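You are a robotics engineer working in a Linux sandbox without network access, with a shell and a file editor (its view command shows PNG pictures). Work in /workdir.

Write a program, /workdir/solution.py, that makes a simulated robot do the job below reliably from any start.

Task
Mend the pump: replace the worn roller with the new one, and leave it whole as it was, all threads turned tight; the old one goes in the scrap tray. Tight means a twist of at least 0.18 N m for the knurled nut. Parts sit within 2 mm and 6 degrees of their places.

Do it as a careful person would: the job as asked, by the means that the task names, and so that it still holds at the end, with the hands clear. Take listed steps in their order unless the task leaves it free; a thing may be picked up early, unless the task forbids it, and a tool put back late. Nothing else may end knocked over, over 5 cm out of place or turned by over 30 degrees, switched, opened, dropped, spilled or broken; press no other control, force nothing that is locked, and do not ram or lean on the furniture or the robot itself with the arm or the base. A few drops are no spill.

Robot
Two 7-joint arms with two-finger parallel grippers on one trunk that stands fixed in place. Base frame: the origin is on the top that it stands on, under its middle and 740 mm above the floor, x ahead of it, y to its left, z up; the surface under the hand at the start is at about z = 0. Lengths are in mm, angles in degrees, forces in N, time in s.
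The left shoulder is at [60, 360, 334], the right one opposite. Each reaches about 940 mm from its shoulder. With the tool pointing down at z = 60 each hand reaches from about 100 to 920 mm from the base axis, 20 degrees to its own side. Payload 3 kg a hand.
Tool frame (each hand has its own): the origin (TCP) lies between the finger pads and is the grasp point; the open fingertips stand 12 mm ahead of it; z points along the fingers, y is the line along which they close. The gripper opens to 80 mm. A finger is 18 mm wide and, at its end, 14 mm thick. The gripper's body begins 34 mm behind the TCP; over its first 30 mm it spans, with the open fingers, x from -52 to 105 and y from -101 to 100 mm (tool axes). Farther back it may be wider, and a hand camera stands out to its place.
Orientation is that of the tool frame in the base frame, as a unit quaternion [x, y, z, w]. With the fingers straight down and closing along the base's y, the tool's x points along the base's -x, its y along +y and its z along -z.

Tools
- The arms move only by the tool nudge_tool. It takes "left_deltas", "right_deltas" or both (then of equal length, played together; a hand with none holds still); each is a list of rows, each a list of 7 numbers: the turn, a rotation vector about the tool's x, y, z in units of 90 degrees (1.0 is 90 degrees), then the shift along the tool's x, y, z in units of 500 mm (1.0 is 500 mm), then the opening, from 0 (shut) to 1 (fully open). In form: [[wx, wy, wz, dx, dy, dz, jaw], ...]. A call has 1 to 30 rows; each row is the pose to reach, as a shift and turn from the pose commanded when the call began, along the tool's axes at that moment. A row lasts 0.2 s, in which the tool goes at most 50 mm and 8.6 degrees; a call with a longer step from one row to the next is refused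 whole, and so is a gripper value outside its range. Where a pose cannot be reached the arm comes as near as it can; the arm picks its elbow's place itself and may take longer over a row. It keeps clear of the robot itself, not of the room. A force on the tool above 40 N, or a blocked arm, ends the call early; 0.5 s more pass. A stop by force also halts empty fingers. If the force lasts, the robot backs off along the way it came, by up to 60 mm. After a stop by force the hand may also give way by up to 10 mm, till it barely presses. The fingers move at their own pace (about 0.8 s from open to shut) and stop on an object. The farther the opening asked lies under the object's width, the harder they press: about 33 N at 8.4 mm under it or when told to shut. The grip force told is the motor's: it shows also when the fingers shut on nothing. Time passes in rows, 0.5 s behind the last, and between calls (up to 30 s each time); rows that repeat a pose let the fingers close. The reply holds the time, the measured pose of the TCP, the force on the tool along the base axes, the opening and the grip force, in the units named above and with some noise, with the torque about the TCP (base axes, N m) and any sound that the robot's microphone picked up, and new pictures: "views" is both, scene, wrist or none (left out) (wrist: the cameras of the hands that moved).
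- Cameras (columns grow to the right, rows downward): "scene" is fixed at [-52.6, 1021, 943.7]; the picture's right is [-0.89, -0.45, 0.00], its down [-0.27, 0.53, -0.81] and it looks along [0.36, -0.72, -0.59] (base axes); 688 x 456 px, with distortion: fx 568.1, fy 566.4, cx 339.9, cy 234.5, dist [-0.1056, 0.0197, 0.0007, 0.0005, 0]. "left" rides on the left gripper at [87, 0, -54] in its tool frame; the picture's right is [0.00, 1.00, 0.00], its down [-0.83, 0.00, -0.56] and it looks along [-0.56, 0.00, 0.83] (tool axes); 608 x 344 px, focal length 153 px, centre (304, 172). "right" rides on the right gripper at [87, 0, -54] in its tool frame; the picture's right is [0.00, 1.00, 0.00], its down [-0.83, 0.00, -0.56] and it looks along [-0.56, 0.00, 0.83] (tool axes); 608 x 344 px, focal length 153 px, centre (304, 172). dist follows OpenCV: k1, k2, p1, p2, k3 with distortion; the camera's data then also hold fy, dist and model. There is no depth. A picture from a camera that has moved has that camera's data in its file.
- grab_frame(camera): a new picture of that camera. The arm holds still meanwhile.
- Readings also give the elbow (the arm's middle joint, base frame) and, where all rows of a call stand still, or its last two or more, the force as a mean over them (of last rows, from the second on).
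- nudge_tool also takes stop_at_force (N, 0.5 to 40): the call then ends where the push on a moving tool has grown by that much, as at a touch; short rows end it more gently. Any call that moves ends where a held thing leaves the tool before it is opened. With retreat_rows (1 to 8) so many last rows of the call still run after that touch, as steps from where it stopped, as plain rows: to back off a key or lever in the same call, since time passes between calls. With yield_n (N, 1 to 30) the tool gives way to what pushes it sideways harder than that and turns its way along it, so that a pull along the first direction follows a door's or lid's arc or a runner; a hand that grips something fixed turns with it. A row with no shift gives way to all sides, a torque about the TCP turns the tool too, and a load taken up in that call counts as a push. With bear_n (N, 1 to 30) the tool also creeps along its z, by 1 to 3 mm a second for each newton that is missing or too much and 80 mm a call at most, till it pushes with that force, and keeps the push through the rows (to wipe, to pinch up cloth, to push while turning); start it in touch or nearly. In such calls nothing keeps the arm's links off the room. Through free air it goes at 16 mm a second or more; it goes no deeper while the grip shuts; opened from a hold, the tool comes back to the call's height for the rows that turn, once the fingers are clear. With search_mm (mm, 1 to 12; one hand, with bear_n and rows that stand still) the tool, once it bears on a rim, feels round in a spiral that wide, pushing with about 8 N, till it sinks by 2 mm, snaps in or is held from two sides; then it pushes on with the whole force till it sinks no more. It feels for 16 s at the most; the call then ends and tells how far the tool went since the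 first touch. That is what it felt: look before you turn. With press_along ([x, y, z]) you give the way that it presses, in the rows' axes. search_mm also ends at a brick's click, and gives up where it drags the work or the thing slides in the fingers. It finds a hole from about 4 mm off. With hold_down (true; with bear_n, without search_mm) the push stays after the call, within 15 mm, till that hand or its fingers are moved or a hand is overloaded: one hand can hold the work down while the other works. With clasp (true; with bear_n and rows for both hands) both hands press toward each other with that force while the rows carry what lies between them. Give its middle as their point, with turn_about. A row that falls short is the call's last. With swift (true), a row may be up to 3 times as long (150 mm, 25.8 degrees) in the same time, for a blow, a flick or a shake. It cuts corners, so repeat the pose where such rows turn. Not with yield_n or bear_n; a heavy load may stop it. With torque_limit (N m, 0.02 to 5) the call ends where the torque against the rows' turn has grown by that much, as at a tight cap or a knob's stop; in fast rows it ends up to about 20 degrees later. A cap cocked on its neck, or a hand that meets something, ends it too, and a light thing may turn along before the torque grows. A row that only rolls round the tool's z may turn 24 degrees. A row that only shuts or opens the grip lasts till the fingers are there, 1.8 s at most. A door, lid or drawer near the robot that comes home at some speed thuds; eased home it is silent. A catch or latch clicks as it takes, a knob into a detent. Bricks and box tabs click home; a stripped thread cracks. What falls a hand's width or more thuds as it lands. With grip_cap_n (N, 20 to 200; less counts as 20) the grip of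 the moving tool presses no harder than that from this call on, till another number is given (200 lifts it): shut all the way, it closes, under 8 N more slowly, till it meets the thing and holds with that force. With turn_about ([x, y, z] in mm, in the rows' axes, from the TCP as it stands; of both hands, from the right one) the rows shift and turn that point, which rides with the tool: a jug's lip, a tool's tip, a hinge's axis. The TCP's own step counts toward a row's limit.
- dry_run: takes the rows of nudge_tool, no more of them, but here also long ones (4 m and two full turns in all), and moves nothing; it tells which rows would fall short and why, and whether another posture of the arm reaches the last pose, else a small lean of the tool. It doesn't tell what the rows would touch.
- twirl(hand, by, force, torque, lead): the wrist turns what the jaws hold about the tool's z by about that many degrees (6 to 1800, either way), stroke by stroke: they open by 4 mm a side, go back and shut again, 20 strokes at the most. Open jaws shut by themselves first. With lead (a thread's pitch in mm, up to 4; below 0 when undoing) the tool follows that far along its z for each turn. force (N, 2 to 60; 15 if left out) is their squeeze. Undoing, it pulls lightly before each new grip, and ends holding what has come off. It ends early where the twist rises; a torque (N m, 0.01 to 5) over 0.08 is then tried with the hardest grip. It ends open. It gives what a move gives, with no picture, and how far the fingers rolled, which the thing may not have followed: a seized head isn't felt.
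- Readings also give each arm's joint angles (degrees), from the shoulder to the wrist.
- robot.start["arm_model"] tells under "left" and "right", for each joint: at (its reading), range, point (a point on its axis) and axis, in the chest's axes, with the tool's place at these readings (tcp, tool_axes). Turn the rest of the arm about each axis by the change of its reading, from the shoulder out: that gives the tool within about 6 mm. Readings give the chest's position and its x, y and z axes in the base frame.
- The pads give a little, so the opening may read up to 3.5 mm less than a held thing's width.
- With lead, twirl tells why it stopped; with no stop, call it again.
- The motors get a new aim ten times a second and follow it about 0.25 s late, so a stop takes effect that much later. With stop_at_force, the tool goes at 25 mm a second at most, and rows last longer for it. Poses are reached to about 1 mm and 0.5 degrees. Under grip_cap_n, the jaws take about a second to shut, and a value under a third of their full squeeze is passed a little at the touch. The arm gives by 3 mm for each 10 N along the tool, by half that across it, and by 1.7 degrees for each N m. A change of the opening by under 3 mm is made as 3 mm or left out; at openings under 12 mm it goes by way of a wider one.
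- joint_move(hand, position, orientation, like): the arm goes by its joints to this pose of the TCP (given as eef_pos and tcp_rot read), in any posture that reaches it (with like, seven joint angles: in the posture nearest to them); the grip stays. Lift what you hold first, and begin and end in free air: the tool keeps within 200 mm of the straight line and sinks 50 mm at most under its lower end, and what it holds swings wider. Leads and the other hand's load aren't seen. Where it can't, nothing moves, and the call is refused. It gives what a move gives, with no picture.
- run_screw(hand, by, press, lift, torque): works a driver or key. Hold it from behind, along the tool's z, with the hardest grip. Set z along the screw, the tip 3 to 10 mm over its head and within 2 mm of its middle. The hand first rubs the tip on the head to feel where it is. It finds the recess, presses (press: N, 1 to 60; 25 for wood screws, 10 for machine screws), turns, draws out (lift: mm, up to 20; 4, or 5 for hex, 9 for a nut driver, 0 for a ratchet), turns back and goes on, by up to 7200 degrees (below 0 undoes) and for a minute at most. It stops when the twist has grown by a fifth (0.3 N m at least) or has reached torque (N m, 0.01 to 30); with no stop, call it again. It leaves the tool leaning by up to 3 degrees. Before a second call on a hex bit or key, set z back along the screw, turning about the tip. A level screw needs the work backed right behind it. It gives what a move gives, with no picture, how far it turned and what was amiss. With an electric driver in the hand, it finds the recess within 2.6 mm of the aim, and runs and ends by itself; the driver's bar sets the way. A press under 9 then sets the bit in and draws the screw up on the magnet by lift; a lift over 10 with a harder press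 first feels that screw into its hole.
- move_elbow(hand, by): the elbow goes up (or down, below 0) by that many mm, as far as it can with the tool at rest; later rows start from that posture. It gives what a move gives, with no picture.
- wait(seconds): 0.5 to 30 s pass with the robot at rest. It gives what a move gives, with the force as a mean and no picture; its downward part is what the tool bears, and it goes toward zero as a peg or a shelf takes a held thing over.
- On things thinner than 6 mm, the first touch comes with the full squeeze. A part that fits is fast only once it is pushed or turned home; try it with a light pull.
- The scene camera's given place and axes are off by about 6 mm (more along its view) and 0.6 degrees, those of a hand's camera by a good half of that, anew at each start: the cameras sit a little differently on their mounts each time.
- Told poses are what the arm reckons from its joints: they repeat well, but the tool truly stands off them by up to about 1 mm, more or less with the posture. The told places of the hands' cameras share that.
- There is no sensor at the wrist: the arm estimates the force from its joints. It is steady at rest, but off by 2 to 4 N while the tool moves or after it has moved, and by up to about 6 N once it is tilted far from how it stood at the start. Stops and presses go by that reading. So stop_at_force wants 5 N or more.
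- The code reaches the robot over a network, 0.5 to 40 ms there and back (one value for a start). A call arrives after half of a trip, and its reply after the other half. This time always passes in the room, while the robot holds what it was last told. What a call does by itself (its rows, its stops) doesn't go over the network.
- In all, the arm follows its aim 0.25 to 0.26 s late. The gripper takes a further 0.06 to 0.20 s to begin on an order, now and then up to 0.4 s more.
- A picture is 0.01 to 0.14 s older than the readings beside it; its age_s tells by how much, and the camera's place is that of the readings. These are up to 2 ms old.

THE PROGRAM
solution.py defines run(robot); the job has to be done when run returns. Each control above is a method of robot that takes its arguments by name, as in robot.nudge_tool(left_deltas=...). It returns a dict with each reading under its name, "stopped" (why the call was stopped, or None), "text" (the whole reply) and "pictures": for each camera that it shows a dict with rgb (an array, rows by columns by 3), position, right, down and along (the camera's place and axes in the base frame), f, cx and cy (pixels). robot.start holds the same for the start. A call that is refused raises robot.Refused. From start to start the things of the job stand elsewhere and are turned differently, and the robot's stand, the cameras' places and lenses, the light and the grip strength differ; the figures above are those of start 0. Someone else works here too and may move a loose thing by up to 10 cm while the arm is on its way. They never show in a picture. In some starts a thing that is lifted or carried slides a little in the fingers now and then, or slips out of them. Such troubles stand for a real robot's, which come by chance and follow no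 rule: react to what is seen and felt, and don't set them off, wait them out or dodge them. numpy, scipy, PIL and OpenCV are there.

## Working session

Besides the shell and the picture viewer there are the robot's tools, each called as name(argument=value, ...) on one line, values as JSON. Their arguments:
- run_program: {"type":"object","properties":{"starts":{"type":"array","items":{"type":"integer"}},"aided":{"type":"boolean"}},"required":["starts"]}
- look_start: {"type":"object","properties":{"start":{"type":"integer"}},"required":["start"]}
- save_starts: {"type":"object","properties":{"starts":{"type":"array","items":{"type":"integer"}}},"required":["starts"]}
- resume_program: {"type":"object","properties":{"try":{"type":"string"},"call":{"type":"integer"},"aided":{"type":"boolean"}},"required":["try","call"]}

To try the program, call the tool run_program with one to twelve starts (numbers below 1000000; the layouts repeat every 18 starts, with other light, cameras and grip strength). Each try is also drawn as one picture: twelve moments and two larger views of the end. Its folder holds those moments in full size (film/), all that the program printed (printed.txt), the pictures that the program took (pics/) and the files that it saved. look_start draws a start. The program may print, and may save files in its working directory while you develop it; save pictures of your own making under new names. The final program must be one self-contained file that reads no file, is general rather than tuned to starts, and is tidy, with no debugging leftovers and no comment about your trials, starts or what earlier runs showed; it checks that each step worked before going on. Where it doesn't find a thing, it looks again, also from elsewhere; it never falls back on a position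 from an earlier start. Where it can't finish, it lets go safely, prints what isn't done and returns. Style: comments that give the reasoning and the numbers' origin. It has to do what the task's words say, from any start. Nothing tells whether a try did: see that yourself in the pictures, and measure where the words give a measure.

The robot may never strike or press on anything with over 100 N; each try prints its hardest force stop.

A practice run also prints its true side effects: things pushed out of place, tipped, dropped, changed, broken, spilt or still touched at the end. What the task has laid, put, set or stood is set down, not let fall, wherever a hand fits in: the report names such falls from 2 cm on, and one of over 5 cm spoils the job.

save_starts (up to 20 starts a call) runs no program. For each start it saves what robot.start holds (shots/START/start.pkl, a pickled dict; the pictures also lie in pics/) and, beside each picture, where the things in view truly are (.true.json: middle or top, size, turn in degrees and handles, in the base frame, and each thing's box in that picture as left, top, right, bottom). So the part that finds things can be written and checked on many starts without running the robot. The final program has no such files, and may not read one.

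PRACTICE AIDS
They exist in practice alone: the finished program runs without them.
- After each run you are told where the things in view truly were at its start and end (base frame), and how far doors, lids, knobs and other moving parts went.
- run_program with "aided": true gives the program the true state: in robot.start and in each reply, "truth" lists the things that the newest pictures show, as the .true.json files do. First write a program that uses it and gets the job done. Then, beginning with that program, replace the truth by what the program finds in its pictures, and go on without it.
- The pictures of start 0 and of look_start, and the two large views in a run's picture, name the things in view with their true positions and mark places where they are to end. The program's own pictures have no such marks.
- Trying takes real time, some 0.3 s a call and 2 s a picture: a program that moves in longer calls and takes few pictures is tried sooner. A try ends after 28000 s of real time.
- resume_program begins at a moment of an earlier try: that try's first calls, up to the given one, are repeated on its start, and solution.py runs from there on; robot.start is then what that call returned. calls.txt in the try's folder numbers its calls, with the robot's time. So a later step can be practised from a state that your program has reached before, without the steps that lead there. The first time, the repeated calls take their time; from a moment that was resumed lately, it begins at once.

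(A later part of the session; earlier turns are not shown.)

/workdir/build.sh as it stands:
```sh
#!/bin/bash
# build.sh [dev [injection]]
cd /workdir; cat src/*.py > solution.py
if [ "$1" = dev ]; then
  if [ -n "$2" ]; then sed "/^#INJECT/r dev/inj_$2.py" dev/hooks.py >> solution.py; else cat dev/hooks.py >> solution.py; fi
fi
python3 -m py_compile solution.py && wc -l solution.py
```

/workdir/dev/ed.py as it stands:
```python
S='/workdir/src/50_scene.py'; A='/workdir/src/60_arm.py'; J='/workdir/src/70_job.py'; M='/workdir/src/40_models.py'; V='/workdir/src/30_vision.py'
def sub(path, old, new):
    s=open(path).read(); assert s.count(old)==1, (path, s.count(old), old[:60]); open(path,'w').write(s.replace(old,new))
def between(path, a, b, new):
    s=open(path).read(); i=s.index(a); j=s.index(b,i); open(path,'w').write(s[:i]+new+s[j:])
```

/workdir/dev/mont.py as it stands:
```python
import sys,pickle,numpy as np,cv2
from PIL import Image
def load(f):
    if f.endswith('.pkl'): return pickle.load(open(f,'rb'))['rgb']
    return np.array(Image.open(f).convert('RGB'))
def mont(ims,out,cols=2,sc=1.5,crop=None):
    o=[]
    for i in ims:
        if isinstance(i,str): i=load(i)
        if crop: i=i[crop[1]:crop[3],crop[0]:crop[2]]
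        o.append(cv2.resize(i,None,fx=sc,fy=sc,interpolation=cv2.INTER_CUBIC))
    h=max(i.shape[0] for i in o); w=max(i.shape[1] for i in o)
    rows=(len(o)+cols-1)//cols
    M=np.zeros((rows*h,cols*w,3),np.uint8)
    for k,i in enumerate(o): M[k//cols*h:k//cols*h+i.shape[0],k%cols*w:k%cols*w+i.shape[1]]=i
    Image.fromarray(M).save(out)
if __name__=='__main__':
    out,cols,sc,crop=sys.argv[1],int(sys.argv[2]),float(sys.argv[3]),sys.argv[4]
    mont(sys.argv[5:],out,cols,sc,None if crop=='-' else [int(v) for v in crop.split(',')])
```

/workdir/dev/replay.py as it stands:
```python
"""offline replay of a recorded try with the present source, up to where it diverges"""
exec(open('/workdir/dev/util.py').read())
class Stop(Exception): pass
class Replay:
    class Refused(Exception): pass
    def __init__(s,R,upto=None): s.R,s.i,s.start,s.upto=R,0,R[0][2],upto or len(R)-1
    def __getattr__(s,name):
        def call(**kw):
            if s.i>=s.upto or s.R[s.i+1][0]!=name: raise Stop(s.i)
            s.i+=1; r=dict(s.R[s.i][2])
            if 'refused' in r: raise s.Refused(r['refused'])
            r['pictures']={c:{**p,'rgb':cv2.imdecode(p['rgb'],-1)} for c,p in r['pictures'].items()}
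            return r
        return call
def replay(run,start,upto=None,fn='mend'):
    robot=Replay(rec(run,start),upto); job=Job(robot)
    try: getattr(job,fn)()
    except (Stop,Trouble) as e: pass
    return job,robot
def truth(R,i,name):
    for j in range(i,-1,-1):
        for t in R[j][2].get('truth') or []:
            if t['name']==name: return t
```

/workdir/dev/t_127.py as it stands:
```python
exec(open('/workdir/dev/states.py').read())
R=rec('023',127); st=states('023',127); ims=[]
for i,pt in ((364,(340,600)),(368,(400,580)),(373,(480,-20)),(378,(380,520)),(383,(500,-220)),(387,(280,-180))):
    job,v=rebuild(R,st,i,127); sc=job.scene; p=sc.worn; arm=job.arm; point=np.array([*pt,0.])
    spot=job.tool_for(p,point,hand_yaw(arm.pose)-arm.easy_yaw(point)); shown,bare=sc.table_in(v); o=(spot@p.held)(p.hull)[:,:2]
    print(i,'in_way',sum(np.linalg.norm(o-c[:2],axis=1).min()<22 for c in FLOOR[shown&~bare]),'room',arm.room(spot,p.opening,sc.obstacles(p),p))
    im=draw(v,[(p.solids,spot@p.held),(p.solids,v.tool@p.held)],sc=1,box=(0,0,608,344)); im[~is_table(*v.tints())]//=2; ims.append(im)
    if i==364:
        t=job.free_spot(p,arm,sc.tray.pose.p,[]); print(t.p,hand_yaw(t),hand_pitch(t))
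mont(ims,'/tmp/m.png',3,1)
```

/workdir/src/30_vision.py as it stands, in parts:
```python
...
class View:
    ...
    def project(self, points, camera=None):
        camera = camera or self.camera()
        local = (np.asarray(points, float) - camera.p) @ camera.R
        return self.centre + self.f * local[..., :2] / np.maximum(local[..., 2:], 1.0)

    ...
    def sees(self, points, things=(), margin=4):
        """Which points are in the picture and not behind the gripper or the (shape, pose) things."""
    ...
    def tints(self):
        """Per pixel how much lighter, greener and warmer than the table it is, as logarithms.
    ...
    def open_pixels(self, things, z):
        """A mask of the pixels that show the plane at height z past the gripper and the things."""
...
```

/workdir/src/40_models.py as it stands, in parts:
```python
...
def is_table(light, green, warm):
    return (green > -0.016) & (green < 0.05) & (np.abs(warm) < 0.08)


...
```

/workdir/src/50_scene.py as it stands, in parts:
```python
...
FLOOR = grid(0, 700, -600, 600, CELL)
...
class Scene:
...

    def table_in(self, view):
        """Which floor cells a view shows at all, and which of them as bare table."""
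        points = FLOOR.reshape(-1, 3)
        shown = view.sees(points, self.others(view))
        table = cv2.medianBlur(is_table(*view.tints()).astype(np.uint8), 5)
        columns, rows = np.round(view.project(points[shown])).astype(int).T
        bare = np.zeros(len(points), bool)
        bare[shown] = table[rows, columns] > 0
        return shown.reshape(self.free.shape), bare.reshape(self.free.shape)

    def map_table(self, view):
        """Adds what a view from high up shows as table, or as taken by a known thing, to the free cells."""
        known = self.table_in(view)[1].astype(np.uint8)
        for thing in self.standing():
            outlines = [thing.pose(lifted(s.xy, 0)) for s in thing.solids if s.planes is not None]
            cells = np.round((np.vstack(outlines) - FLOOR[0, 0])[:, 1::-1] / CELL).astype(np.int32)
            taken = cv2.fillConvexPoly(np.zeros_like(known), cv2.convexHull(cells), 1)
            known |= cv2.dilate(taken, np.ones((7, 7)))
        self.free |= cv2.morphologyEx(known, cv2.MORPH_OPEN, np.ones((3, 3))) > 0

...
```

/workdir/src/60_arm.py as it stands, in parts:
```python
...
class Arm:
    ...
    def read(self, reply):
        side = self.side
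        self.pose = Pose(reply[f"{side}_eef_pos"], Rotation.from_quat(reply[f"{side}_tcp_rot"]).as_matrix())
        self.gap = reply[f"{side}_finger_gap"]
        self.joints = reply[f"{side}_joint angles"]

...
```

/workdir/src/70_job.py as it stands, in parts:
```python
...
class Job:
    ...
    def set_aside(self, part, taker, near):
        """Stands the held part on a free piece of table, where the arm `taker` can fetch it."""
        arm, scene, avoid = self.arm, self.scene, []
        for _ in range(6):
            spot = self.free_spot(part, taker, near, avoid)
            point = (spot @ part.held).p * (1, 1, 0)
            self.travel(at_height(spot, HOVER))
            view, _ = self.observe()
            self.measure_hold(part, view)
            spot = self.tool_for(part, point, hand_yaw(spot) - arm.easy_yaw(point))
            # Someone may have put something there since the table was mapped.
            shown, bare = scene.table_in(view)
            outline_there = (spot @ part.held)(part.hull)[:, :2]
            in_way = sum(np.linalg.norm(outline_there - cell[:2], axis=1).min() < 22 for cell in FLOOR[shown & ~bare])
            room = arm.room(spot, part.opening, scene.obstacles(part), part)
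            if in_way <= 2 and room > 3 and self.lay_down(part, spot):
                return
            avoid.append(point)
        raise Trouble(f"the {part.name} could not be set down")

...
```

```bash
cd /workdir && python3 - <<'E'
exec(open('dev/ed.py').read())
between(S,"    def table_in(self, view):","    def map_table(self, view):",'''    def table_in(self, view):
        """Which floor cells a view shows as bare table, and which as covered by something unknown."""
        points, others = FLOOR.reshape(-1, 3), self.others(view)
        shown = view.sees(points, others)
        table = cv2.medianBlur(is_table(*view.tints()).astype(np.uint8), 5)
        # Right beside the fingers or a known thing, a pixel may still show that.
        unhidden = cv2.erode(view.open_pixels(others, 0).astype(np.uint8), np.ones((11, 11)))
        columns, rows = np.round(view.project(points[shown])).astype(int).T
        bare, covered = np.zeros((2, len(points)), bool)
        bare[shown], covered[shown] = table[rows, columns], (unhidden > table)[rows, columns]
        return bare.reshape(self.free.shape), covered.reshape(self.free.shape)

''')
sub(S,"known = self.table_in(view)[1].astype(np.uint8)","known = self.table_in(view)[0].astype(np.uint8)")
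sub(J,'''            shown, bare = scene.table_in(view)
            outline_there = (spot @ part.held)(part.hull)[:, :2]
            in_way = sum(np.linalg.norm(outline_there - cell[:2], axis=1).min() < 22 for cell in FLOOR[shown & ~bare])
''','''            covered, outline_there = FLOOR[scene.table_in(view)[1]], (spot @ part.held)(part.hull)[:, :2]
            in_way = sum(np.linalg.norm(outline_there - cell[:2], axis=1).min() < 22 for cell in covered)
''')
E
sed -i 's/shown,bare=sc.table_in(v)/bare,cov=sc.table_in(v)/; s/FLOOR\[shown&~bare\]/FLOOR[cov]/' dev/t_127.py; head -20 dev/views.py dev/util.py; OMP_NUM_THREADS=1 python3 dev/t_127.py; awk 'length>120' src/*.py
```

```text
==> dev/views.py <==
exec(open('/workdir/dev/replay.py').read())
import re
def views_of(run,s):
    R=rec(run,s); log=open(f'/workdir/runs/{run}_start{s}/log.txt').read()
    mounts={'left':Mount(),'right':Mount()}
    for m in re.finditer(r'= calibrate (left|right) (\[.*?\])',log): mounts[m[1]].error=np.array(eval(m[2])); mounts[m[1]].known=True
    last=R[0][2]; out={}
    for i,(n,k,r) in enumerate(R):
        if n=='grab_frame':
            c=k['camera']; p={**r['pictures'][c]}; p['rgb']=cv2.imdecode(p['rgb'],-1)
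            v=View(p,mounts[c],Pose(last[c+'_eef_pos'],Rotation.from_quat(last[c+'_tcp_rot']).as_matrix()),last[c+'_finger_gap']); v.d=p; v.truth=r.get('truth'); v.side=c
            if mounts[c].table_colour is None: v.tints()
            out[i]=v
        elif 'left_eef_pos' in r: last=r
    return R,log,out

==> dev/util.py <==
import sys,glob,pickle,json,os
sys.path.insert(0,'/workdir/dev')
from mont import mont
for f in sorted(glob.glob('/workdir/src/*.py')): exec(compile(open(f).read(),f,'exec'))
np.set_printoptions(suppress=True,precision=2,linewidth=200)
def loadview(f,mount):
    d=pickle.load(open(f,'rb'))
    v=View(d,mount,Pose(d['p'],d['R']),d['gap']); v.d=d; return v
def draw(view,items,sc=4,pad=12,box=None,others=(),reach=0):
    """items: (shape,pose)"""
    pts=[]
    for sh,po in items:
        r=outline(view,sh,po,[o for o in list(items)+list(others) if o[0] is not sh or o[1] is not po])
        if len(r): pts.append(view.project(po(r[:,:3])))
    P=np.vstack(pts) if pts else np.array([[0,0],[607,343]])
    if box is None:
        x0,y0=np.maximum(P.min(0)-pad,0).astype(int); x1,y1=np.minimum(P.max(0)+pad,[608,344]).astype(int)
    else: x0,y0,x1,y1=box
    im=cv2.resize(np.ascontiguousarray(view.d['rgb'][y0:y1,x0:x1]),None,fx=sc,fy=sc,interpolation=cv2.INTER_CUBIC)
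    for p in (P-[x0,y0]+.5)*sc-.5 if pts else []:
364 in_way 2 room 99.0
[340.12 580.94  21.24] 83.15722658736905 50.0
368 in_way 0 room 99.0
373 in_way 1 room -47.488198816292574
378 in_way 1 room 56.45986900654424
383 in_way 0 room -85.8348610589401
387 in_way 0 room 4.9731583181226995
```

```bash
cd /workdir && ./build.sh dev && grep -c "dropped on purpose" solution.py; cp -r src dev/src_024; python3 -m pyflakes solution.py 2>/dev/null | head
```

```text
1877 solution.py
0
```

run_program(starts=[132,133,134,135,136,137,138,139,140,141,142,143])

```text
start 132: the program ran to its end; ended at 923 s after 580 calls; force stops 0; side effects: none; picture: runs/024_start132/film.png
truly, at the start (base frame, mm): media pump middle [283.0, 170.0, 65.0], turned -32.0 degrees; roller middle [307.0, 169.0, 89.0], turned -32.0 degrees; roller middle [272.0, 191.0, 89.0], turned -32.0 degrees; roller middle [265.0, 6.0, 13.0], turned 132.0 degrees; roller plate middle [280.0, 165.0, 116.0], turned -32.0 degrees; bearing bridge middle [283.0, 170.0, 121.0], turned -32.0 degrees; knurled nut middle [227.0, 205.0, 126.0], turned -32.0 degrees; knurled nut middle [339.0, 135.0, 126.0], turned -32.0 degrees; scrap tray top [325.0, -133.0, 4.0], turned 173.0 degrees; leaflet middle [565.0, 182.0, 133.0], turned -102.0 degrees; scrap tray middle [325.0, -133.0, 15.0], turned 173.0 degrees
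truly, at the end (base frame, mm): media pump middle [283.0, 169.0, 65.0], turned -32.0 degrees; roller middle [307.0, 168.0, 89.0], turned -32.0 degrees; roller middle [272.0, 190.0, 89.0], turned -32.0 degrees; roller middle [270.0, 149.0, 89.0], turned 100.0 degrees; roller plate middle [280.0, 164.0, 116.0], turned -31.0 degrees; bearing bridge middle [283.0, 169.0, 121.0], turned -32.0 degrees; knurled nut middle [227.0, 204.0, 126.0], turned -25.0 degrees; knurled nut middle [339.0, 134.0, 126.0], turned 106.0 degrees; worn roller middle [325.0, -135.0, 17.0], turned -4.0 degrees; scrap tray top [325.0, -133.0, 4.0], turned 173.0 degrees

start 133: the program ran to its end; ended at 974 s after 612 calls; force stops 0; side effects: none; picture: runs/024_start133/film.png
truly, at the start (base frame, mm): media pump middle [209.0, 55.0, 65.0], turned -94.0 degrees; roller middle [439.0, 191.0, 13.0], turned 145.0 degrees; roller plate middle [203.0, 55.0, 116.0], turned -94.0 degrees; bearing bridge middle [209.0, 55.0, 121.0], turned -94.0 degrees; knurled nut middle [213.0, 121.0, 126.0], turned -94.0 degrees; knurled nut middle [205.0, -11.0, 126.0], turned -94.0 degrees; worn roller middle [185.0, 56.0, 89.0], turned -94.0 degrees; scrap tray top [379.0, -40.0, 4.0], turned -34.0 degrees; leaflet middle [610.0, 147.0, 133.0], turned -90.0 degrees; scrap tray middle [379.0, -40.0, 15.0], turned -34.0 degrees
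truly, at the end (base frame, mm): media pump middle [209.0, 55.0, 65.0], turned -94.0 degrees; roller middle [185.0, 57.0, 89.0], turned -70.0 degrees; roller plate middle [203.0, 55.0, 116.0], turned -94.0 degrees; bearing bridge middle [209.0, 54.0, 121.0], turned -94.0 degrees; knurled nut middle [214.0, 120.0, 126.0], turned 38.0 degrees; knurled nut middle [205.0, -11.0, 126.0], turned 36.0 degrees; worn roller middle [377.0, -42.0, 17.0], turned 120.0 degrees; scrap tray top [379.0, -40.0, 4.0], turned -34.0 degrees

start 134: the program ran to its end; ended at 920 s after 587 calls; force stops 0; side effects: none; picture: runs/024_start134/film.png
truly, at the start (base frame, mm): media pump middle [357.0, 19.0, 65.0], turned -76.0 degrees; roller middle [373.0, 2.0, 89.0], turned -76.0 degrees; roller middle [363.0, 42.0, 89.0], turned -76.0 degrees; roller plate middle [351.0, 18.0, 116.0], turned -76.0 degrees; bearing bridge middle [357.0, 19.0, 121.0], turned -76.0 degrees; knurled nut middle [341.0, 84.0, 126.0], turned -76.0 degrees; knurled nut middle [372.0, -45.0, 126.0], turned -76.0 degrees; worn roller middle [333.0, 14.0, 89.0], turned -76.0 degrees; scrap tray top [350.0, -240.0, 4.0], turned -90.0 degrees; leaflet middle [605.0, -32.0, 133.0], turned -92.0 degrees; scrap tray middle [350.0, -240.0, 15.0], turned -90.0 degrees
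truly, at the end (base frame, mm): media pump middle [356.0, 20.0, 65.0], turned -76.0 degrees; roller middle [373.0, 2.0, 89.0], turned -76.0 degrees; roller middle [363.0, 43.0, 89.0], turned -76.0 degrees; roller middle [334.0, 14.0, 89.0], turned -52.0 degrees; roller plate middle [350.0, 18.0, 116.0], turned -76.0 degrees; bearing bridge middle [356.0, 19.0, 121.0], turned -76.0 degrees; knurled nut middle [341.0, 84.0, 126.0], turned 73.0 degrees; knurled nut middle [372.0, -45.0, 126.0], turned 56.0 degrees; worn roller middle [351.0, -239.0, 17.0], turned -65.0 degrees; scrap tray top [350.0, -240.0, 4.0], turned -90.0 degrees

start 135: the program ran to its end; ended at 903 s after 588 calls; force stops 0; side effects: none; picture: runs/024_start135/film.png
truly, at the start (base frame, mm): media pump middle [157.0, -69.0, 65.0], turned -105.0 degrees; roller middle [403.0, 99.0, 13.0], turned 161.0 degrees; roller plate middle [151.0, -68.0, 116.0], turned -105.0 degrees; bearing bridge middle [157.0, -69.0, 121.0], turned -105.0 degrees; knurled nut middle [175.0, -6.0, 126.0], turned -105.0 degrees; knurled nut middle [140.0, -133.0, 126.0], turned -105.0 degrees; worn roller middle [134.0, -63.0, 89.0], turned -105.0 degrees; scrap tray top [393.0, 2.0, 4.0], turned 154.0 degrees; leaflet middle [603.0, 130.0, 133.0], turned -89.0 degrees; scrap tray middle [393.0, 2.0, 15.0], turned 154.0 degrees
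truly, at the end (base frame, mm): media pump middle [157.0, -69.0, 65.0], turned -105.0 degrees; roller middle [163.0, -92.0, 89.0], turned -105.0 degrees; roller middle [174.0, -52.0, 89.0], turned -105.0 degrees; roller middle [134.0, -63.0, 89.0], turned 51.0 degrees; roller plate middle [152.0, -67.0, 116.0], turned -105.0 degrees; bearing bridge middle [158.0, -70.0, 121.0], turned -105.0 degrees; knurled nut middle [175.0, -6.0, 126.0], turned 21.0 degrees; knurled nut middle [140.0, -133.0, 126.0], turned 30.0 degrees; worn roller middle [394.0, 2.0, 17.0], turned 21.0 degrees; scrap tray top [393.0, 2.0, 4.0], turned 154.0 degrees

start 136: the program ran to its end; ended at 917 s after 594 calls; force stops 1, the hardest at 40 N; side effects: none; picture: runs/024_start136/film.png
truly, at the start (base frame, mm): media pump middle [336.0, 194.0, 65.0], turned -88.0 degrees; roller middle [349.0, 173.0, 89.0], turned -88.0 degrees; roller middle [348.0, 215.0, 89.0], turned -88.0 degrees; roller middle [184.0, 199.0, 13.0], turned 45.0 degrees; roller plate middle [330.0, 193.0, 116.0], turned -88.0 degrees; bearing bridge middle [336.0, 194.0, 121.0], turned -88.0 degrees; knurled nut middle [335.0, 259.0, 126.0], turned -88.0 degrees; knurled nut middle [338.0, 128.0, 126.0], turned -88.0 degrees; worn roller middle [312.0, 193.0, 89.0], turned -88.0 degrees; scrap tray top [400.0, -40.0, 4.0], turned -90.0 degrees; leaflet middle [587.0, 185.0, 133.0], turned -86.0 degrees; scrap tray middle [400.0, -40.0, 15.0], turned -90.0 degrees
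truly, at the end (base frame, mm): media pump middle [336.0, 193.0, 65.0], turned -88.0 degrees; roller middle [312.0, 193.0, 89.0], turned -134.0 degrees; roller plate middle [330.0, 193.0, 116.0], turned -88.0 degrees; bearing bridge middle [336.0, 193.0, 121.0], turned -88.0 degrees; knurled nut middle [334.0, 259.0, 126.0], turned 41.0 degrees; knurled nut middle [338.0, 127.0, 126.0], turned 47.0 degrees; worn roller middle [399.0, -40.0, 17.0], turned 118.0 degrees; scrap tray top [400.0, -40.0, 4.0], turned -90.0 degrees

start 137: the program ran to its end; ended at 985 s after 648 calls; force stops 0; side effects: none; picture: runs/024_start137/film.png
truly, at the start (base frame, mm): media pump middle [255.0, 75.0, 65.0], turned -115.0 degrees; roller middle [257.0, 51.0, 89.0], turned -115.0 degrees; roller middle [275.0, 89.0, 89.0], turned -115.0 degrees; roller middle [253.0, -124.0, 13.0], turned -140.0 degrees; roller plate middle [250.0, 78.0, 116.0], turned -115.0 degrees; bearing bridge middle [255.0, 75.0, 121.0], turned -115.0 degrees; knurled nut middle [283.0, 135.0, 126.0], turned -115.0 degrees; knurled nut middle [227.0, 16.0, 126.0], turned -115.0 degrees; worn roller middle [233.0, 86.0, 89.0], turned -115.0 degrees; scrap tray top [400.0, -190.0, 4.0], turned -90.0 degrees; leaflet middle [567.0, 119.0, 133.0], turned -70.0 degrees; scrap tray middle [400.0, -190.0, 15.0], turned -90.0 degrees
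truly, at the end (base frame, mm): media pump middle [255.0, 75.0, 65.0], turned -115.0 degrees; roller middle [258.0, 51.0, 89.0], turned -115.0 degrees; roller middle [275.0, 89.0, 89.0], turned -115.0 degrees; roller middle [234.0, 86.0, 89.0], turned -46.0 degrees; roller plate middle [251.0, 78.0, 116.0], turned -115.0 degrees; bearing bridge middle [256.0, 75.0, 121.0], turned -115.0 degrees; knurled nut middle [284.0, 135.0, 126.0], turned 59.0 degrees; knurled nut middle [227.0, 15.0, 126.0], turned 12.0 degrees; worn roller middle [398.0, -190.0, 17.0], turned 126.0 degrees; scrap tray top [400.0, -190.0, 4.0], turned -90.0 degrees

start 138: the program ran to its end; ended at 909 s after 580 calls; force stops 0; side effects: none; picture: runs/024_start138/film.png
truly, at the start (base frame, mm): media pump middle [299.0, 28.0, 65.0], turned -108.0 degrees; roller middle [223.0, -153.0, 13.0], turned -15.0 degrees; roller plate middle [293.0, 30.0, 116.0], turned -108.0 degrees; bearing bridge middle [299.0, 28.0, 121.0], turned -108.0 degrees; knurled nut middle [320.0, 91.0, 126.0], turned -108.0 degrees; knurled nut middle [278.0, -34.0, 126.0], turned -108.0 degrees; worn roller middle [276.0, 36.0, 89.0], turned -108.0 degrees; scrap tray top [350.0, -190.0, 4.0], turned -90.0 degrees; leaflet middle [578.0, 15.0, 133.0], turned -100.0 degrees
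truly, at the end (base frame, mm): media pump middle [299.0, 29.0, 65.0], turned -108.0 degrees; roller middle [304.0, 5.0, 89.0], turned -108.0 degrees; roller middle [317.0, 45.0, 89.0], turned -108.0 degrees; roller middle [276.0, 36.0, 89.0], turned 116.0 degrees; roller plate middle [293.0, 31.0, 116.0], turned -108.0 degrees; bearing bridge middle [299.0, 28.0, 121.0], turned -108.0 degrees; knurled nut middle [319.0, 91.0, 126.0], turned 26.0 degrees; knurled nut middle [278.0, -34.0, 126.0], turned 26.0 degrees; worn roller middle [347.0, -189.0, 17.0], turned -106.0 degrees; scrap tray top [350.0, -190.0, 4.0], turned -90.0 degrees

start 139: the program ran to its end; ended at 969 s after 626 calls; force stops 0; side effects: none; picture: runs/024_start139/film.png
truly, at the start (base frame, mm): media pump middle [307.0, 122.0, 65.0], turned -97.0 degrees; roller middle [322.0, 141.0, 89.0], turned -97.0 degrees; roller middle [174.0, 0.0, 13.0], turned 176.0 degrees; roller plate middle [301.0, 122.0, 116.0], turned -97.0 degrees; bearing bridge middle [307.0, 122.0, 121.0], turned -97.0 degrees; knurled nut middle [315.0, 187.0, 126.0], turned -97.0 degrees; knurled nut middle [299.0, 56.0, 126.0], turned -97.0 degrees; worn roller middle [283.0, 125.0, 89.0], turned -97.0 degrees; scrap tray top [228.0, -158.0, 4.0], turned 130.0 degrees; leaflet middle [577.0, 10.0, 133.0], turned -90.0 degrees
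truly, at the end (base frame, mm): media pump middle [307.0, 121.0, 65.0], turned -97.0 degrees; roller middle [317.0, 99.0, 89.0], turned -97.0 degrees; roller middle [322.0, 140.0, 89.0], turned -97.0 degrees; roller middle [284.0, 124.0, 89.0], turned -11.0 degrees; roller plate middle [302.0, 122.0, 116.0], turned -97.0 degrees; bearing bridge middle [308.0, 121.0, 121.0], turned -97.0 degrees; knurled nut middle [316.0, 187.0, 126.0], turned 18.0 degrees; knurled nut middle [299.0, 56.0, 126.0], turned 37.0 degrees; worn roller middle [229.0, -156.0, 17.0], turned 153.0 degrees; scrap tray top [228.0, -158.0, 4.0], turned 130.0 degrees

start 140: the program ran to its end; ended at 1149 s after 683 calls; force stops 0; side effects: none; picture: runs/024_start140/film.png
truly, at the start (base frame, mm): media pump middle [356.0, 342.0, 65.0], turned -74.0 degrees; roller middle [373.0, 325.0, 89.0], turned -74.0 degrees; roller middle [362.0, 365.0, 89.0], turned -74.0 degrees; roller middle [389.0, 4.0, 13.0], turned 85.0 degrees; roller plate middle [350.0, 340.0, 116.0], turned -74.0 degrees; bearing bridge middle [356.0, 342.0, 121.0], turned -74.0 degrees; knurled nut middle [338.0, 405.0, 126.0], turned -74.0 degrees; knurled nut middle [374.0, 278.0, 126.0], turned -74.0 degrees; worn roller middle [333.0, 335.0, 89.0], turned -74.0 degrees; scrap tray top [269.0, 96.0, 4.0], turned 169.0 degrees; leaflet middle [620.0, 252.0, 133.0], turned -74.0 degrees
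truly, at the end (base frame, mm): media pump middle [355.0, 342.0, 65.0], turned -74.0 degrees; roller middle [372.0, 325.0, 89.0], turned -74.0 degrees; roller middle [361.0, 365.0, 89.0], turned -74.0 degrees; roller middle [333.0, 335.0, 89.0], turned 174.0 degrees; roller plate middle [350.0, 341.0, 116.0], turned -74.0 degrees; bearing bridge middle [355.0, 343.0, 121.0], turned -74.0 degrees; knurled nut middle [337.0, 405.0, 126.0], turned -8.0 degrees; knurled nut middle [373.0, 278.0, 126.0], turned 51.0 degrees; worn roller middle [268.0, 93.0, 17.0], turned -175.0 degrees; scrap tray top [269.0, 96.0, 4.0], turned 169.0 degrees

start 141: the program ran to its end; ended at 976 s after 623 calls; force stops 0; side effects: none; picture: runs/024_start141/film.png
truly, at the start (base frame, mm): media pump middle [276.0, 173.0, 65.0], turned -151.0 degrees; roller middle [264.0, 153.0, 89.0], turned -151.0 degrees; roller middle [300.0, 173.0, 89.0], turned -151.0 degrees; roller middle [154.0, 21.0, 13.0], turned 49.0 degrees; roller plate middle [273.0, 179.0, 116.0], turned -151.0 degrees; bearing bridge middle [276.0, 173.0, 121.0], turned -151.0 degrees; knurled nut middle [334.0, 205.0, 126.0], turned -151.0 degrees; knurled nut middle [218.0, 142.0, 126.0], turned -151.0 degrees; worn roller middle [265.0, 194.0, 89.0], turned -151.0 degrees; scrap tray top [283.0, -124.0, 4.0], turned -13.0 degrees; leaflet middle [583.0, 181.0, 133.0], turned -101.0 degrees
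truly, at the end (base frame, mm): media pump middle [276.0, 172.0, 65.0], turned -151.0 degrees; roller middle [264.0, 152.0, 89.0], turned -151.0 degrees; roller middle [300.0, 172.0, 89.0], turned -151.0 degrees; roller middle [265.0, 194.0, 89.0], turned 124.0 degrees; roller plate middle [273.0, 178.0, 116.0], turned -151.0 degrees; bearing bridge middle [276.0, 173.0, 121.0], turned -151.0 degrees; knurled nut middle [334.0, 205.0, 126.0], turned -22.0 degrees; knurled nut middle [219.0, 140.0, 126.0], turned -9.0 degrees; worn roller middle [283.0, -125.0, 17.0], turned -179.0 degrees; scrap tray top [283.0, -124.0, 4.0], turned -13.0 degrees

start 142: the program ran to its end; ended at 435 s after 273 calls; force stops 0; side effects: none; picture: runs/024_start142/film.png
truly, at the start (base frame, mm): media pump middle [280.0, -27.0, 65.0], turned -103.0 degrees; roller middle [154.0, -42.0, 13.0], turned -24.0 degrees; roller plate middle [274.0, -26.0, 116.0], turned -103.0 degrees; bearing bridge middle [280.0, -27.0, 121.0], turned -103.0 degrees; knurled nut middle [295.0, 37.0, 126.0], turned -103.0 degrees; knurled nut middle [265.0, -92.0, 126.0], turned -103.0 degrees; worn roller middle [257.0, -22.0, 89.0], turned -103.0 degrees; scrap tray top [189.0, -272.0, 4.0], turned -179.0 degrees; leaflet middle [526.0, 17.0, 133.0], turned -85.0 degrees
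truly, at the end (base frame, mm): media pump middle [280.0, -27.0, 65.0], turned -104.0 degrees; roller middle [287.0, -50.0, 89.0], turned -104.0 degrees; roller middle [296.0, -10.0, 89.0], turned -104.0 degrees; roller middle [154.0, -42.0, 13.0], turned -24.0 degrees; knurled nut middle [341.0, -300.0, 9.0], turned 45.0 degrees; knurled nut middle [340.0, -240.0, 9.0], turned 63.0 degrees; worn roller middle [210.0, -261.0, 17.0], turned -31.0 degrees; scrap tray top [189.0, -272.0, 4.0], turned -179.0 degrees
Stopped: there is no room for the hand round the new roller. Not done: fit the new roller; fit the roller plate; fit the bridge; tighten the knurled nut 1; tighten the knurled nut 2.

start 143: the program ran to its end; ended at 1085 s after 671 calls; force stops 0; side effects: none; picture: runs/024_start143/film.png
truly, at the start (base frame, mm): media pump middle [193.0, 17.0, 65.0], turned -63.0 degrees; roller middle [278.0, -162.0, 13.0], turned 155.0 degrees; roller plate middle [188.0, 14.0, 116.0], turned -63.0 degrees; bearing bridge middle [193.0, 17.0, 121.0], turned -63.0 degrees; knurled nut middle [163.0, 76.0, 126.0], turned -63.0 degrees; knurled nut middle [224.0, -41.0, 126.0], turned -63.0 degrees; worn roller middle [172.0, 6.0, 89.0], turned -63.0 degrees; scrap tray top [404.0, 90.0, 4.0], turned 128.0 degrees; leaflet middle [643.0, -2.0, 133.0], turned -84.0 degrees; scrap tray middle [404.0, 90.0, 15.0], turned 128.0 degrees
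truly, at the end (base frame, mm): media pump middle [194.0, 18.0, 65.0], turned -62.0 degrees; roller middle [215.0, 5.0, 89.0], turned -62.0 degrees; roller middle [196.0, 42.0, 89.0], turned -62.0 degrees; roller middle [173.0, 7.0, 89.0], turned -132.0 degrees; roller plate middle [189.0, 15.0, 116.0], turned -63.0 degrees; bearing bridge middle [195.0, 18.0, 121.0], turned -63.0 degrees; knurled nut middle [164.0, 77.0, 126.0], turned 59.0 degrees; knurled nut middle [225.0, -40.0, 126.0], turned 19.0 degrees; worn roller middle [402.0, 88.0, 17.0], turned 143.0 degrees; scrap tray top [404.0, 90.0, 4.0], turned 128.0 degrees
```

```bash
cd /workdir; dev/lg 024 142 255 275 200; grep -n "new roller" runs/024_start142/log.txt | head; echo; grep -n -i "force" runs/024_start136/log.txt | grep -v "stop=\|touch" | cut -c1-330 | head; for s in 88 106; do ls -d runs/*_start$s; done
```

```text
255 401.5 . l 2 [256.4 -21.9 100.4] y-193.7 t0.1 F [0.6 -0.8 -0.4] Tz 0.16 g 20.1/39 q [3 151 -1 -130] 
255 401.5 = close_on True
256 403.6 . l 8 stop=30 [256. -21.9 135.8] y-193.7 t0.1 F [1.5 1. -1.9] Tz -0.15 g 20.1/38 q [4 151 0 -131] 
256 403.6 approach scrap tray [211.2 -261.0 29.2 y58.7 t179.9]
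257 404.9 . l 3 [255.9 -21.4 180.7] y-193.7 t0.1 F [1.8 0.5 -0.9] Tz -0.12 g 20.1/38 q [4 150 1 -132] 
258 405.8 . l 2 [255.6 -21.6 214.3] y-193.7 t0.1 F [1.1 -0.2 -0.2] Tz 0.09 g 20.1/38 q [4 149 1 -132] 
259 408.5 . joint l 0 [180.3 -134.8 215.2] y-121.6 t0.1 F [1.2 0.4 -1.2] Tz 0.06 g 20.1/38 q [68 9 134 -1 -45] 
260 410.2 . l 6 [211.6 -260.7 179.6] y-121.1 t0.3 F [0.4 0.5 -0.9] Tz 0.13 g 20.1/38 q [9 106 -5 -42] 
261 410.2 = follow scrap tray view261 ([189.3 -270.1 0.0 y1.2 t0.0] 0.91)
261 410.2 = measure_hold view261 worn roller grip-point [-0.7 0.1 0.9] axis [0.7 0. -57.3] yaw -90.2 0.80
261 410.2 lay_down worn roller [209.3 -261.0 29.9 y58.5 t179.3]
262 411.3 . l 2 [209.5 -260.7 180.5] y-121.4 t0.7 F [1. 0.2 -0.7] Tz 0.01 g 20.1/38 q [8 106 -6 -41] 
263 417.5 . l 15 stop=8.0 [209.6 -261.1 39.7] y-121.4 t0.7 F [0.4 -0.1 -0.6] Tz 0.25 g 20.1/38 q [6 105 -8 -40] 
264 419.8 . l 13 stop=6 [209.3 -261.6 28.5] y-121.4 t0.7 F [0.6 -0.5 0.2] Tz 0.14 g 20.1/38 q [6 104 -8 -39] stopped in row 9: TOUCH
264 419.8 release worn roller
265 420.9 . l 2 [209.4 -261.1 28.4] y-121.4 t0.7 F [0.2 -0.3 -0.6] Tz 0.06 g 35.1/0 q [6 104 -8 -39] 
266 422.2 . l 4 [209.4 -260.7 63.5] y-121.4 t0.7 F [0.9 0.3 -1.5] Tz 0.05 g 35.1/0 q [7 106 -8 -40] 
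267 422.2 = follow worn roller view267 ([210.2 -260.1 4.0 y-31.3 t0.0] 0.94)
267 422.2 = lay_down True
267 422.2 install new roller
267 422.2 put_on new roller 0.00
267 422.2 bring new roller [256.5 -21.7 75.3] 
267 422.2 pick_up new roller [256.5 -21.7 75.3]
267 422.2 !! Stuck there is no room for the hand round the new roller
267 422.2 withdraw
268 423.6 . l 2 [209.2 -260.9 63.4] y-121.4 t0.8 F [1.2 0.2 -1.6] Tz 0.00 g 47.1/0 q [7 106 -8 -40] 
269 425.4 . l 6 [209.1 -261.1 180.2] y-121.4 t0.8 F [0.8 0.6 -1.6] Tz 0.06 g 47.1/0 q [10 106 -6 -41] 
270 427.1 . l 6 [179.5 -133.9 329.8] y-121.4 t0.7 F [1.6 -0.5 -1.3] Tz 0.12 g 47.1/0 q [12 126 1 -46] 
271 429.8 . joint l 0 [489.5 195.5 379.5] y-65.9 t0.0 F [0. 0.1 -1.2] Tz 0.14 g 47.1/0 q [21 0 130 0 -45] 
272 432.1 . joint l 0 [438.5 620.4 379.6] y-10.6 t0.3 F [0.2 -0.5 -1.3] Tz 0.05 g 47.1/0 q [-33 -1 130 0 -45] 
273 435.1 . joint l 0 [60.4 819.8 379.4] y44.7 t0.1 F [1.1 0. -0.8] Tz -0.02 g 47.1/0 q [-87 -3 130 -1 -44] 
273 435.1 END cpu 13
7:  4    5.6   = search new roller view4 True [155.1 -37.5 0.0 y0.0 t0.0] -34,-86,0/t0:0.22 2,45,0/t0:0.50 98,410,0/t0:0.32 155,-37,0/t0:0.92
11:  6   12.0   = follow new roller view6 ([155.0 -41.3 0.0 y0.0 t0.0] 0.88)
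15:  8   14.0   = follow new roller view8 ([154.9 -40.2 0.0 y0.0 t0.0] 0.92)
345:267  422.2  install new roller
346:267  422.2   put_on new roller 0.00
347:267  422.2    bring new roller [256.5 -21.7  75.3] 
348:267  422.2     pick_up new roller [256.5 -21.7  75.3]
349:267  422.2      !! Stuck there is no room for the hand round the new roller

runs/020_start88
runs/021_start106
```

```bash
cd /workdir && cat dev/ev; dev/ev 024 | cut -c1-220; cat dev/mkstates.py; cat dev/t_plan.py
```

```text
#!/bin/bash
# ev RUN : notable events of every try
for d in /workdir/runs/$1_start*; do echo "== ${d##*start} $(grep -c ' set_aside ' $d/log.txt)a $(grep -c ' park' $d/log.txt)p $(grep -E '= lift_of' $d/log.txt | awk '{printf "%s ", $NF}')"; grep -E '!!|REFUSED|leant|blocked|passed its limit|sear=| find |= close_on False|= lay_down False|CRASH|Traceback' $d/log.txt | sed -E 's/ +/ /g' | cut -c1-${2:-130}; done
== 132 4a 1p 0.24 0.11 -0.07 5.92 -0.11 5.84 -0.11 
486 770.8 . nudge r 3 bear=10 sear=4 [338.6 133.9 139.9] y-254.8 t1.1 F [0.4 0. 1.4] Tz 0.15 g 25.2/40 q [ 3 124 0 -45] the right 
== 133 5a 1p -0.61 0.30 0.16 5.82 -0.02 6.13 -0.02 
== 134 4a 0p -0.82 0.27 -0.03 5.88 -0.15 5.38 -0.23 
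301 477.8 . nudge l 3 bear=10 sear=4 [334.1 14.1 100.8] y-166.2 t1.6 F [0.3 0.3 3. ] Tz 0.03 g 18.9/38 q [ 0 149 -3 -112] the left
387 596.8 . nudge l 3 bear=10 sear=4 [340.8 83.9 139.9] y-89.8 t0.6 F [2.1 0.4 2.4] Tz -0.06 g 24.5/39 q [ 0 158 1 -46] the left t
== 135 4a 0p 0.35 -0.06 0.21 5.73 -0.22 6.50 0.27 
296 464.9 . nudge l 3 bear=10 sear=4 [133.7 -63.4 101. ] y-195.7 t0.2 F [-0.1 0.7 0.5] Tz 0.04 g 19.0/37 q [ 4 151 -2 -114] the le
== 136 4a 1p -0.57 0.10 0.05 6.02 0.05 5.93 0.00 
120 198.4 . nudge r 13 stop=6 [260.5 -60.1 18. ] y-258.6 t0.1 F [-0.5 -1.6 -0.8] Tz -0.04 g 25.1/40 q [ 0 160 -2 -43] stopped in r
== 137 4a 3p -0.17 0.14 0.08 6.15 0.05 5.84 -0.08 
== 138 4a 0p 0.16 -0.11 0.18 5.72 -0.19 5.94 -0.07 
373 572.9 . nudge l 3 bear=10 sear=4 [319. 92.3 140. ] y-90.7 t0.9 F [-0.1 0.6 2.1] Tz 0.10 g 25.4/43 q [ 1 161 2 -47] the left to
486 757.1 . nudge l 3 bear=10 sear=4 [277.9 -33. 141.4] y-106.1 t1.1 F [-0.1 -1.3 2. ] Tz 0.10 g 24.6/43 q [ 4 148 1 -46] the left
== 139 4a 3p 0.09 0.13 0.16 6.67 0.32 6.53 0.26 
== 140 5a 1p -0.53 0.57 0.20 5.96 -0.03 5.07 -0.45 
 42 63.7 REFUSED joint_move [337.1387828710906, 400.1891666362919, 215.0] it found no way there; nothing moved
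265 467.4 !! Lost the bridge slipped out of the fingers
355 610.8 . nudge r 3 bear=10 sear=4 [332.8 334.7 100.9] y-164.3 t2.3 F [0.9 1.5 1. ] Tz 0.20 g 19.0/43 q [ 4 76 -6 -123] the righ
582 992.0 . nudge r 3 bear=10 sear=4 [374. 278.2 140.4] y-251.4 t0.7 F [ 1.1 -2.5 1. ] Tz 0.25 g 25.2/44 q [ 4 87 -2 -44] the righ
== 141 4a 1p 0.15 0.18 0.10 6.19 0.02 5.48 -0.38 
523 817.0 . nudge r 3 bear=10 sear=4 [219.1 139.2 140.7] y-242.4 t0.3 F [-0.6 2.4 0.3] Tz 0.03 g 24.6/39 q [ 6 133 -2 -44] the rig
== 142 4a 0p 
267 422.2 !! Stuck there is no room for the hand round the new roller
== 143 4a 2p -0.47 -0.03 0.11 6.46 0.10 6.59 0.22 
375 589.4 . nudge l 3 bear=10 sear=4 [193.5 16.6 123.2] y-94.5 t1.0 F [-8.3 -3.9 8.2] Tz 0.07 g 15.0/42 q [ 5 162 0 -25] the left 
"""replays tries with the source they ran with, and saves the scene's state at each picture"""
import sys,glob,pickle,re,os
import numpy as np
from multiprocessing import Pool
def one(a):
    run,s=a; d=f'/workdir/runs/{run}_start{s}'
    src=open(d+'/solution.py').read().split('# ======================= development hooks')[0]
    G={}; exec(compile(src,'old','exec'),G); cv2=G['cv2']
    R=[]
    with open(d+'/record.pkl','rb') as f:
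        while True:
            try: R.append(pickle.load(f))
            except EOFError: break
    drops={int(l.split()[0]) for l in open(d+'/log.txt') if ' DROP ' in l}
    class Stop(Exception): pass
    class Rob:
        class Refused(Exception): pass
        i=0; start=R[0][2]
        def __getattr__(s,name):
            def call(**kw):
                if s.i>=len(R)-1 or R[s.i+1][0]!=name: raise Stop()
                s.i+=1; r=dict(R[s.i][2])
                if 'refused' in r: raise s.Refused(r['refused'])
                r['pictures']={c:{**p,'rgb':cv2.imdecode(p['rgb'],-1)} for c,p in r['pictures'].items()}
                return r
            return call
    rob=Rob(); Arm,Job=G['Arm'],G['Job']; job=Job(rob); out={}
    P=lambda p: None if p is None else (p.p.copy(),p.R.copy())
    sw=Arm.swing
    def swing(self,goal):
        sw(self,goal)
        if rob.i in drops: self.set_fingers(60); raise G['Lost']('drop')
    Arm.swing=swing; l0=Arm.look
    def state(arm):
        sc=job.scene
        return dict(side=arm.side,error=arm.mount.error.copy(),known=arm.mount.known,colour=arm.mount.table_colour,tool=P(arm.pose),gap=arm.gap,joints=arm.joints,
            pump=P(sc.pump.pose),tray=P(sc.tray.pose),free=np.packbits(sc.free),parts=[(P(p.pose),p.mounted,P(p.held),p.fallen) for p in sc.parts])
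    def look(self):
        v=l0(self); out[rob.i]=state(self); return v
    Arm.look=look
    try:
        job.survey()
        for st in job.steps(): job.persist(*st[1:])
    except (Stop,G['Trouble']): pass
    out['end']=state(job.arm)
    pickle.dump(out,open(d+'/states.pkl','wb'))
    return run,s,rob.i,len(R),len(out)
A=[(f[5:8],int(f.split('start')[1])) for r in sys.argv[1:] for f in sorted(glob.glob(f'runs/{r}_start*'))]
with Pool(2) as p:
    for r in p.imap(one,A): print(r,flush=True)
exec(open('/workdir/dev/states.py').read())
def show(t): return None if t is None else f'{t.p.round()} yaw {hand_yaw(t):.0f} pitch {hand_pitch(t):.0f}'
for s,name in [(120,'knurled nut 2'),(121,'knurled nut 1'),(122,'knurled nut 2'),(123,'new roller'),(125,'new roller'),(126,'knurled nut 1'),(128,'knurled nut 1'),(129,'worn roller'),(130,'knurled nut 1')]:
    R=rec('023',s); st=states('023',s); log=open(f'runs/023_start{s}/log.txt').read()
    d=[int(l.split()[0]) for l in log.split('\n') if ' DROP ' in l][-1] if s!=123 else 391
    last=None; print('==',s,name)
    for i in [i for i in st if i!='end' and i>d][:4]:
        job,v=rebuild(R,st,i,s); p=[q for q in job.scene.parts if q.name==name][0]; p.pose=None; p.fallen=s!=123; job.scene.set_mounted(p,False); p.held=None
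        f=job.scene.track(p,v); print('  ',i,f and (p.pose.p.round(),round(p.pose.tilt)),[(t['centre'],t['tilt']) for t in v.truth if t['name'].split()[0] in name and t['centre'][2]<40 and 'plate' not in t['name']])
        if f and last is None: last=job,p
    if last:
        job,p=last
        for a in job.arms:
            m,t,h=job.plan_grasp(a,p,p.pose,job.scene.obstacles(p)); print('    plan',a.side,round(m,1),show(t),t and round(a.room(t,p.opening,job.scene.obstacles(p))),t and round(a.strain(t)))
```

```bash
cd /workdir && export OMP_NUM_THREADS=1; time python3 dev/mkstates.py 024 | tail -12; sed -n '/^11[7-9] /,/^123 /p' runs/024_start136/log.txt | sed -E 's/ +/ /g' | cut -c1-420
```

```text
('024', 132, 575, 581, 51)
('024', 133, 607, 613, 57)
('024', 134, 582, 588, 51)
('024', 135, 583, 589, 52)
('024', 136, 589, 595, 52)
('024', 137, 643, 649, 60)
('024', 138, 575, 581, 51)
('024', 139, 621, 627, 60)
('024', 140, 678, 684, 55)
('024', 141, 618, 624, 53)
('024', 142, 267, 274, 25)
('024', 143, 666, 672, 61)
117 188.7 = follow scrap tray view117 ([399.9 -42.1 0.0 y89.9 t0.0] 0.80)
117 188.7 = measure_hold view117 knurled nut 1 grip-point [-0.2 0.1 0.5] axis [ 0. -0.1 -57.3] yaw -168.7 0.76
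117 188.7 lay_down knurled nut 1 [260.2 -60.2 17.5 y-78.7 t180.0]
118 189.9 . nudge r 2 [260.2 -59.6 180.1] y-258.3 t0.3 F [ 0.4 -2.1 1. ] Tz 0.00 g 25.1/40 q [ 1 162 1 -46] 
119 196.5 . nudge r 16 stop=8.0 [261.2 -60.1 27.5] y-258.6 t0.1 F [-1.4 -2. -0.2] Tz -0.06 g 25.1/40 q [ 1 160 -2 -44] 
120 198.4 . nudge r 13 stop=6 [260.5 -60.1 18. ] y-258.6 t0.1 F [-0.5 -1.6 -0.8] Tz -0.04 g 25.1/40 q [ 0 160 -2 -43] stopped in row 7 (right hand): the force on the tool passed its limit at 40 N (the readings are from after the stop); the commanded pose is now the measured one
120 198.4 release knurled nut 1
121 200.1 . nudge r 2 [260.6 -60.1 18. ] y-258.6 t0.1 F [-0.4 -1.7 -0.8] Tz -0.03 g 42.0/0 q [ 0 160 -2 -43] 
122 201.5 . nudge r 4 [260.2 -59.8 52.7] y-258.6 t0.2 F [ 0.5 -1.7 0.1] Tz -0.07 g 42.0/0 q [ 2 162 -2 -44] 
123 201.5 = follow knurled nut 1 view123 ([260.5 -59.5 0.0 y-89.9 t0.0] 1.00)
real	1m56.342s
user	3m23.914s
sys	0m5.899s
```

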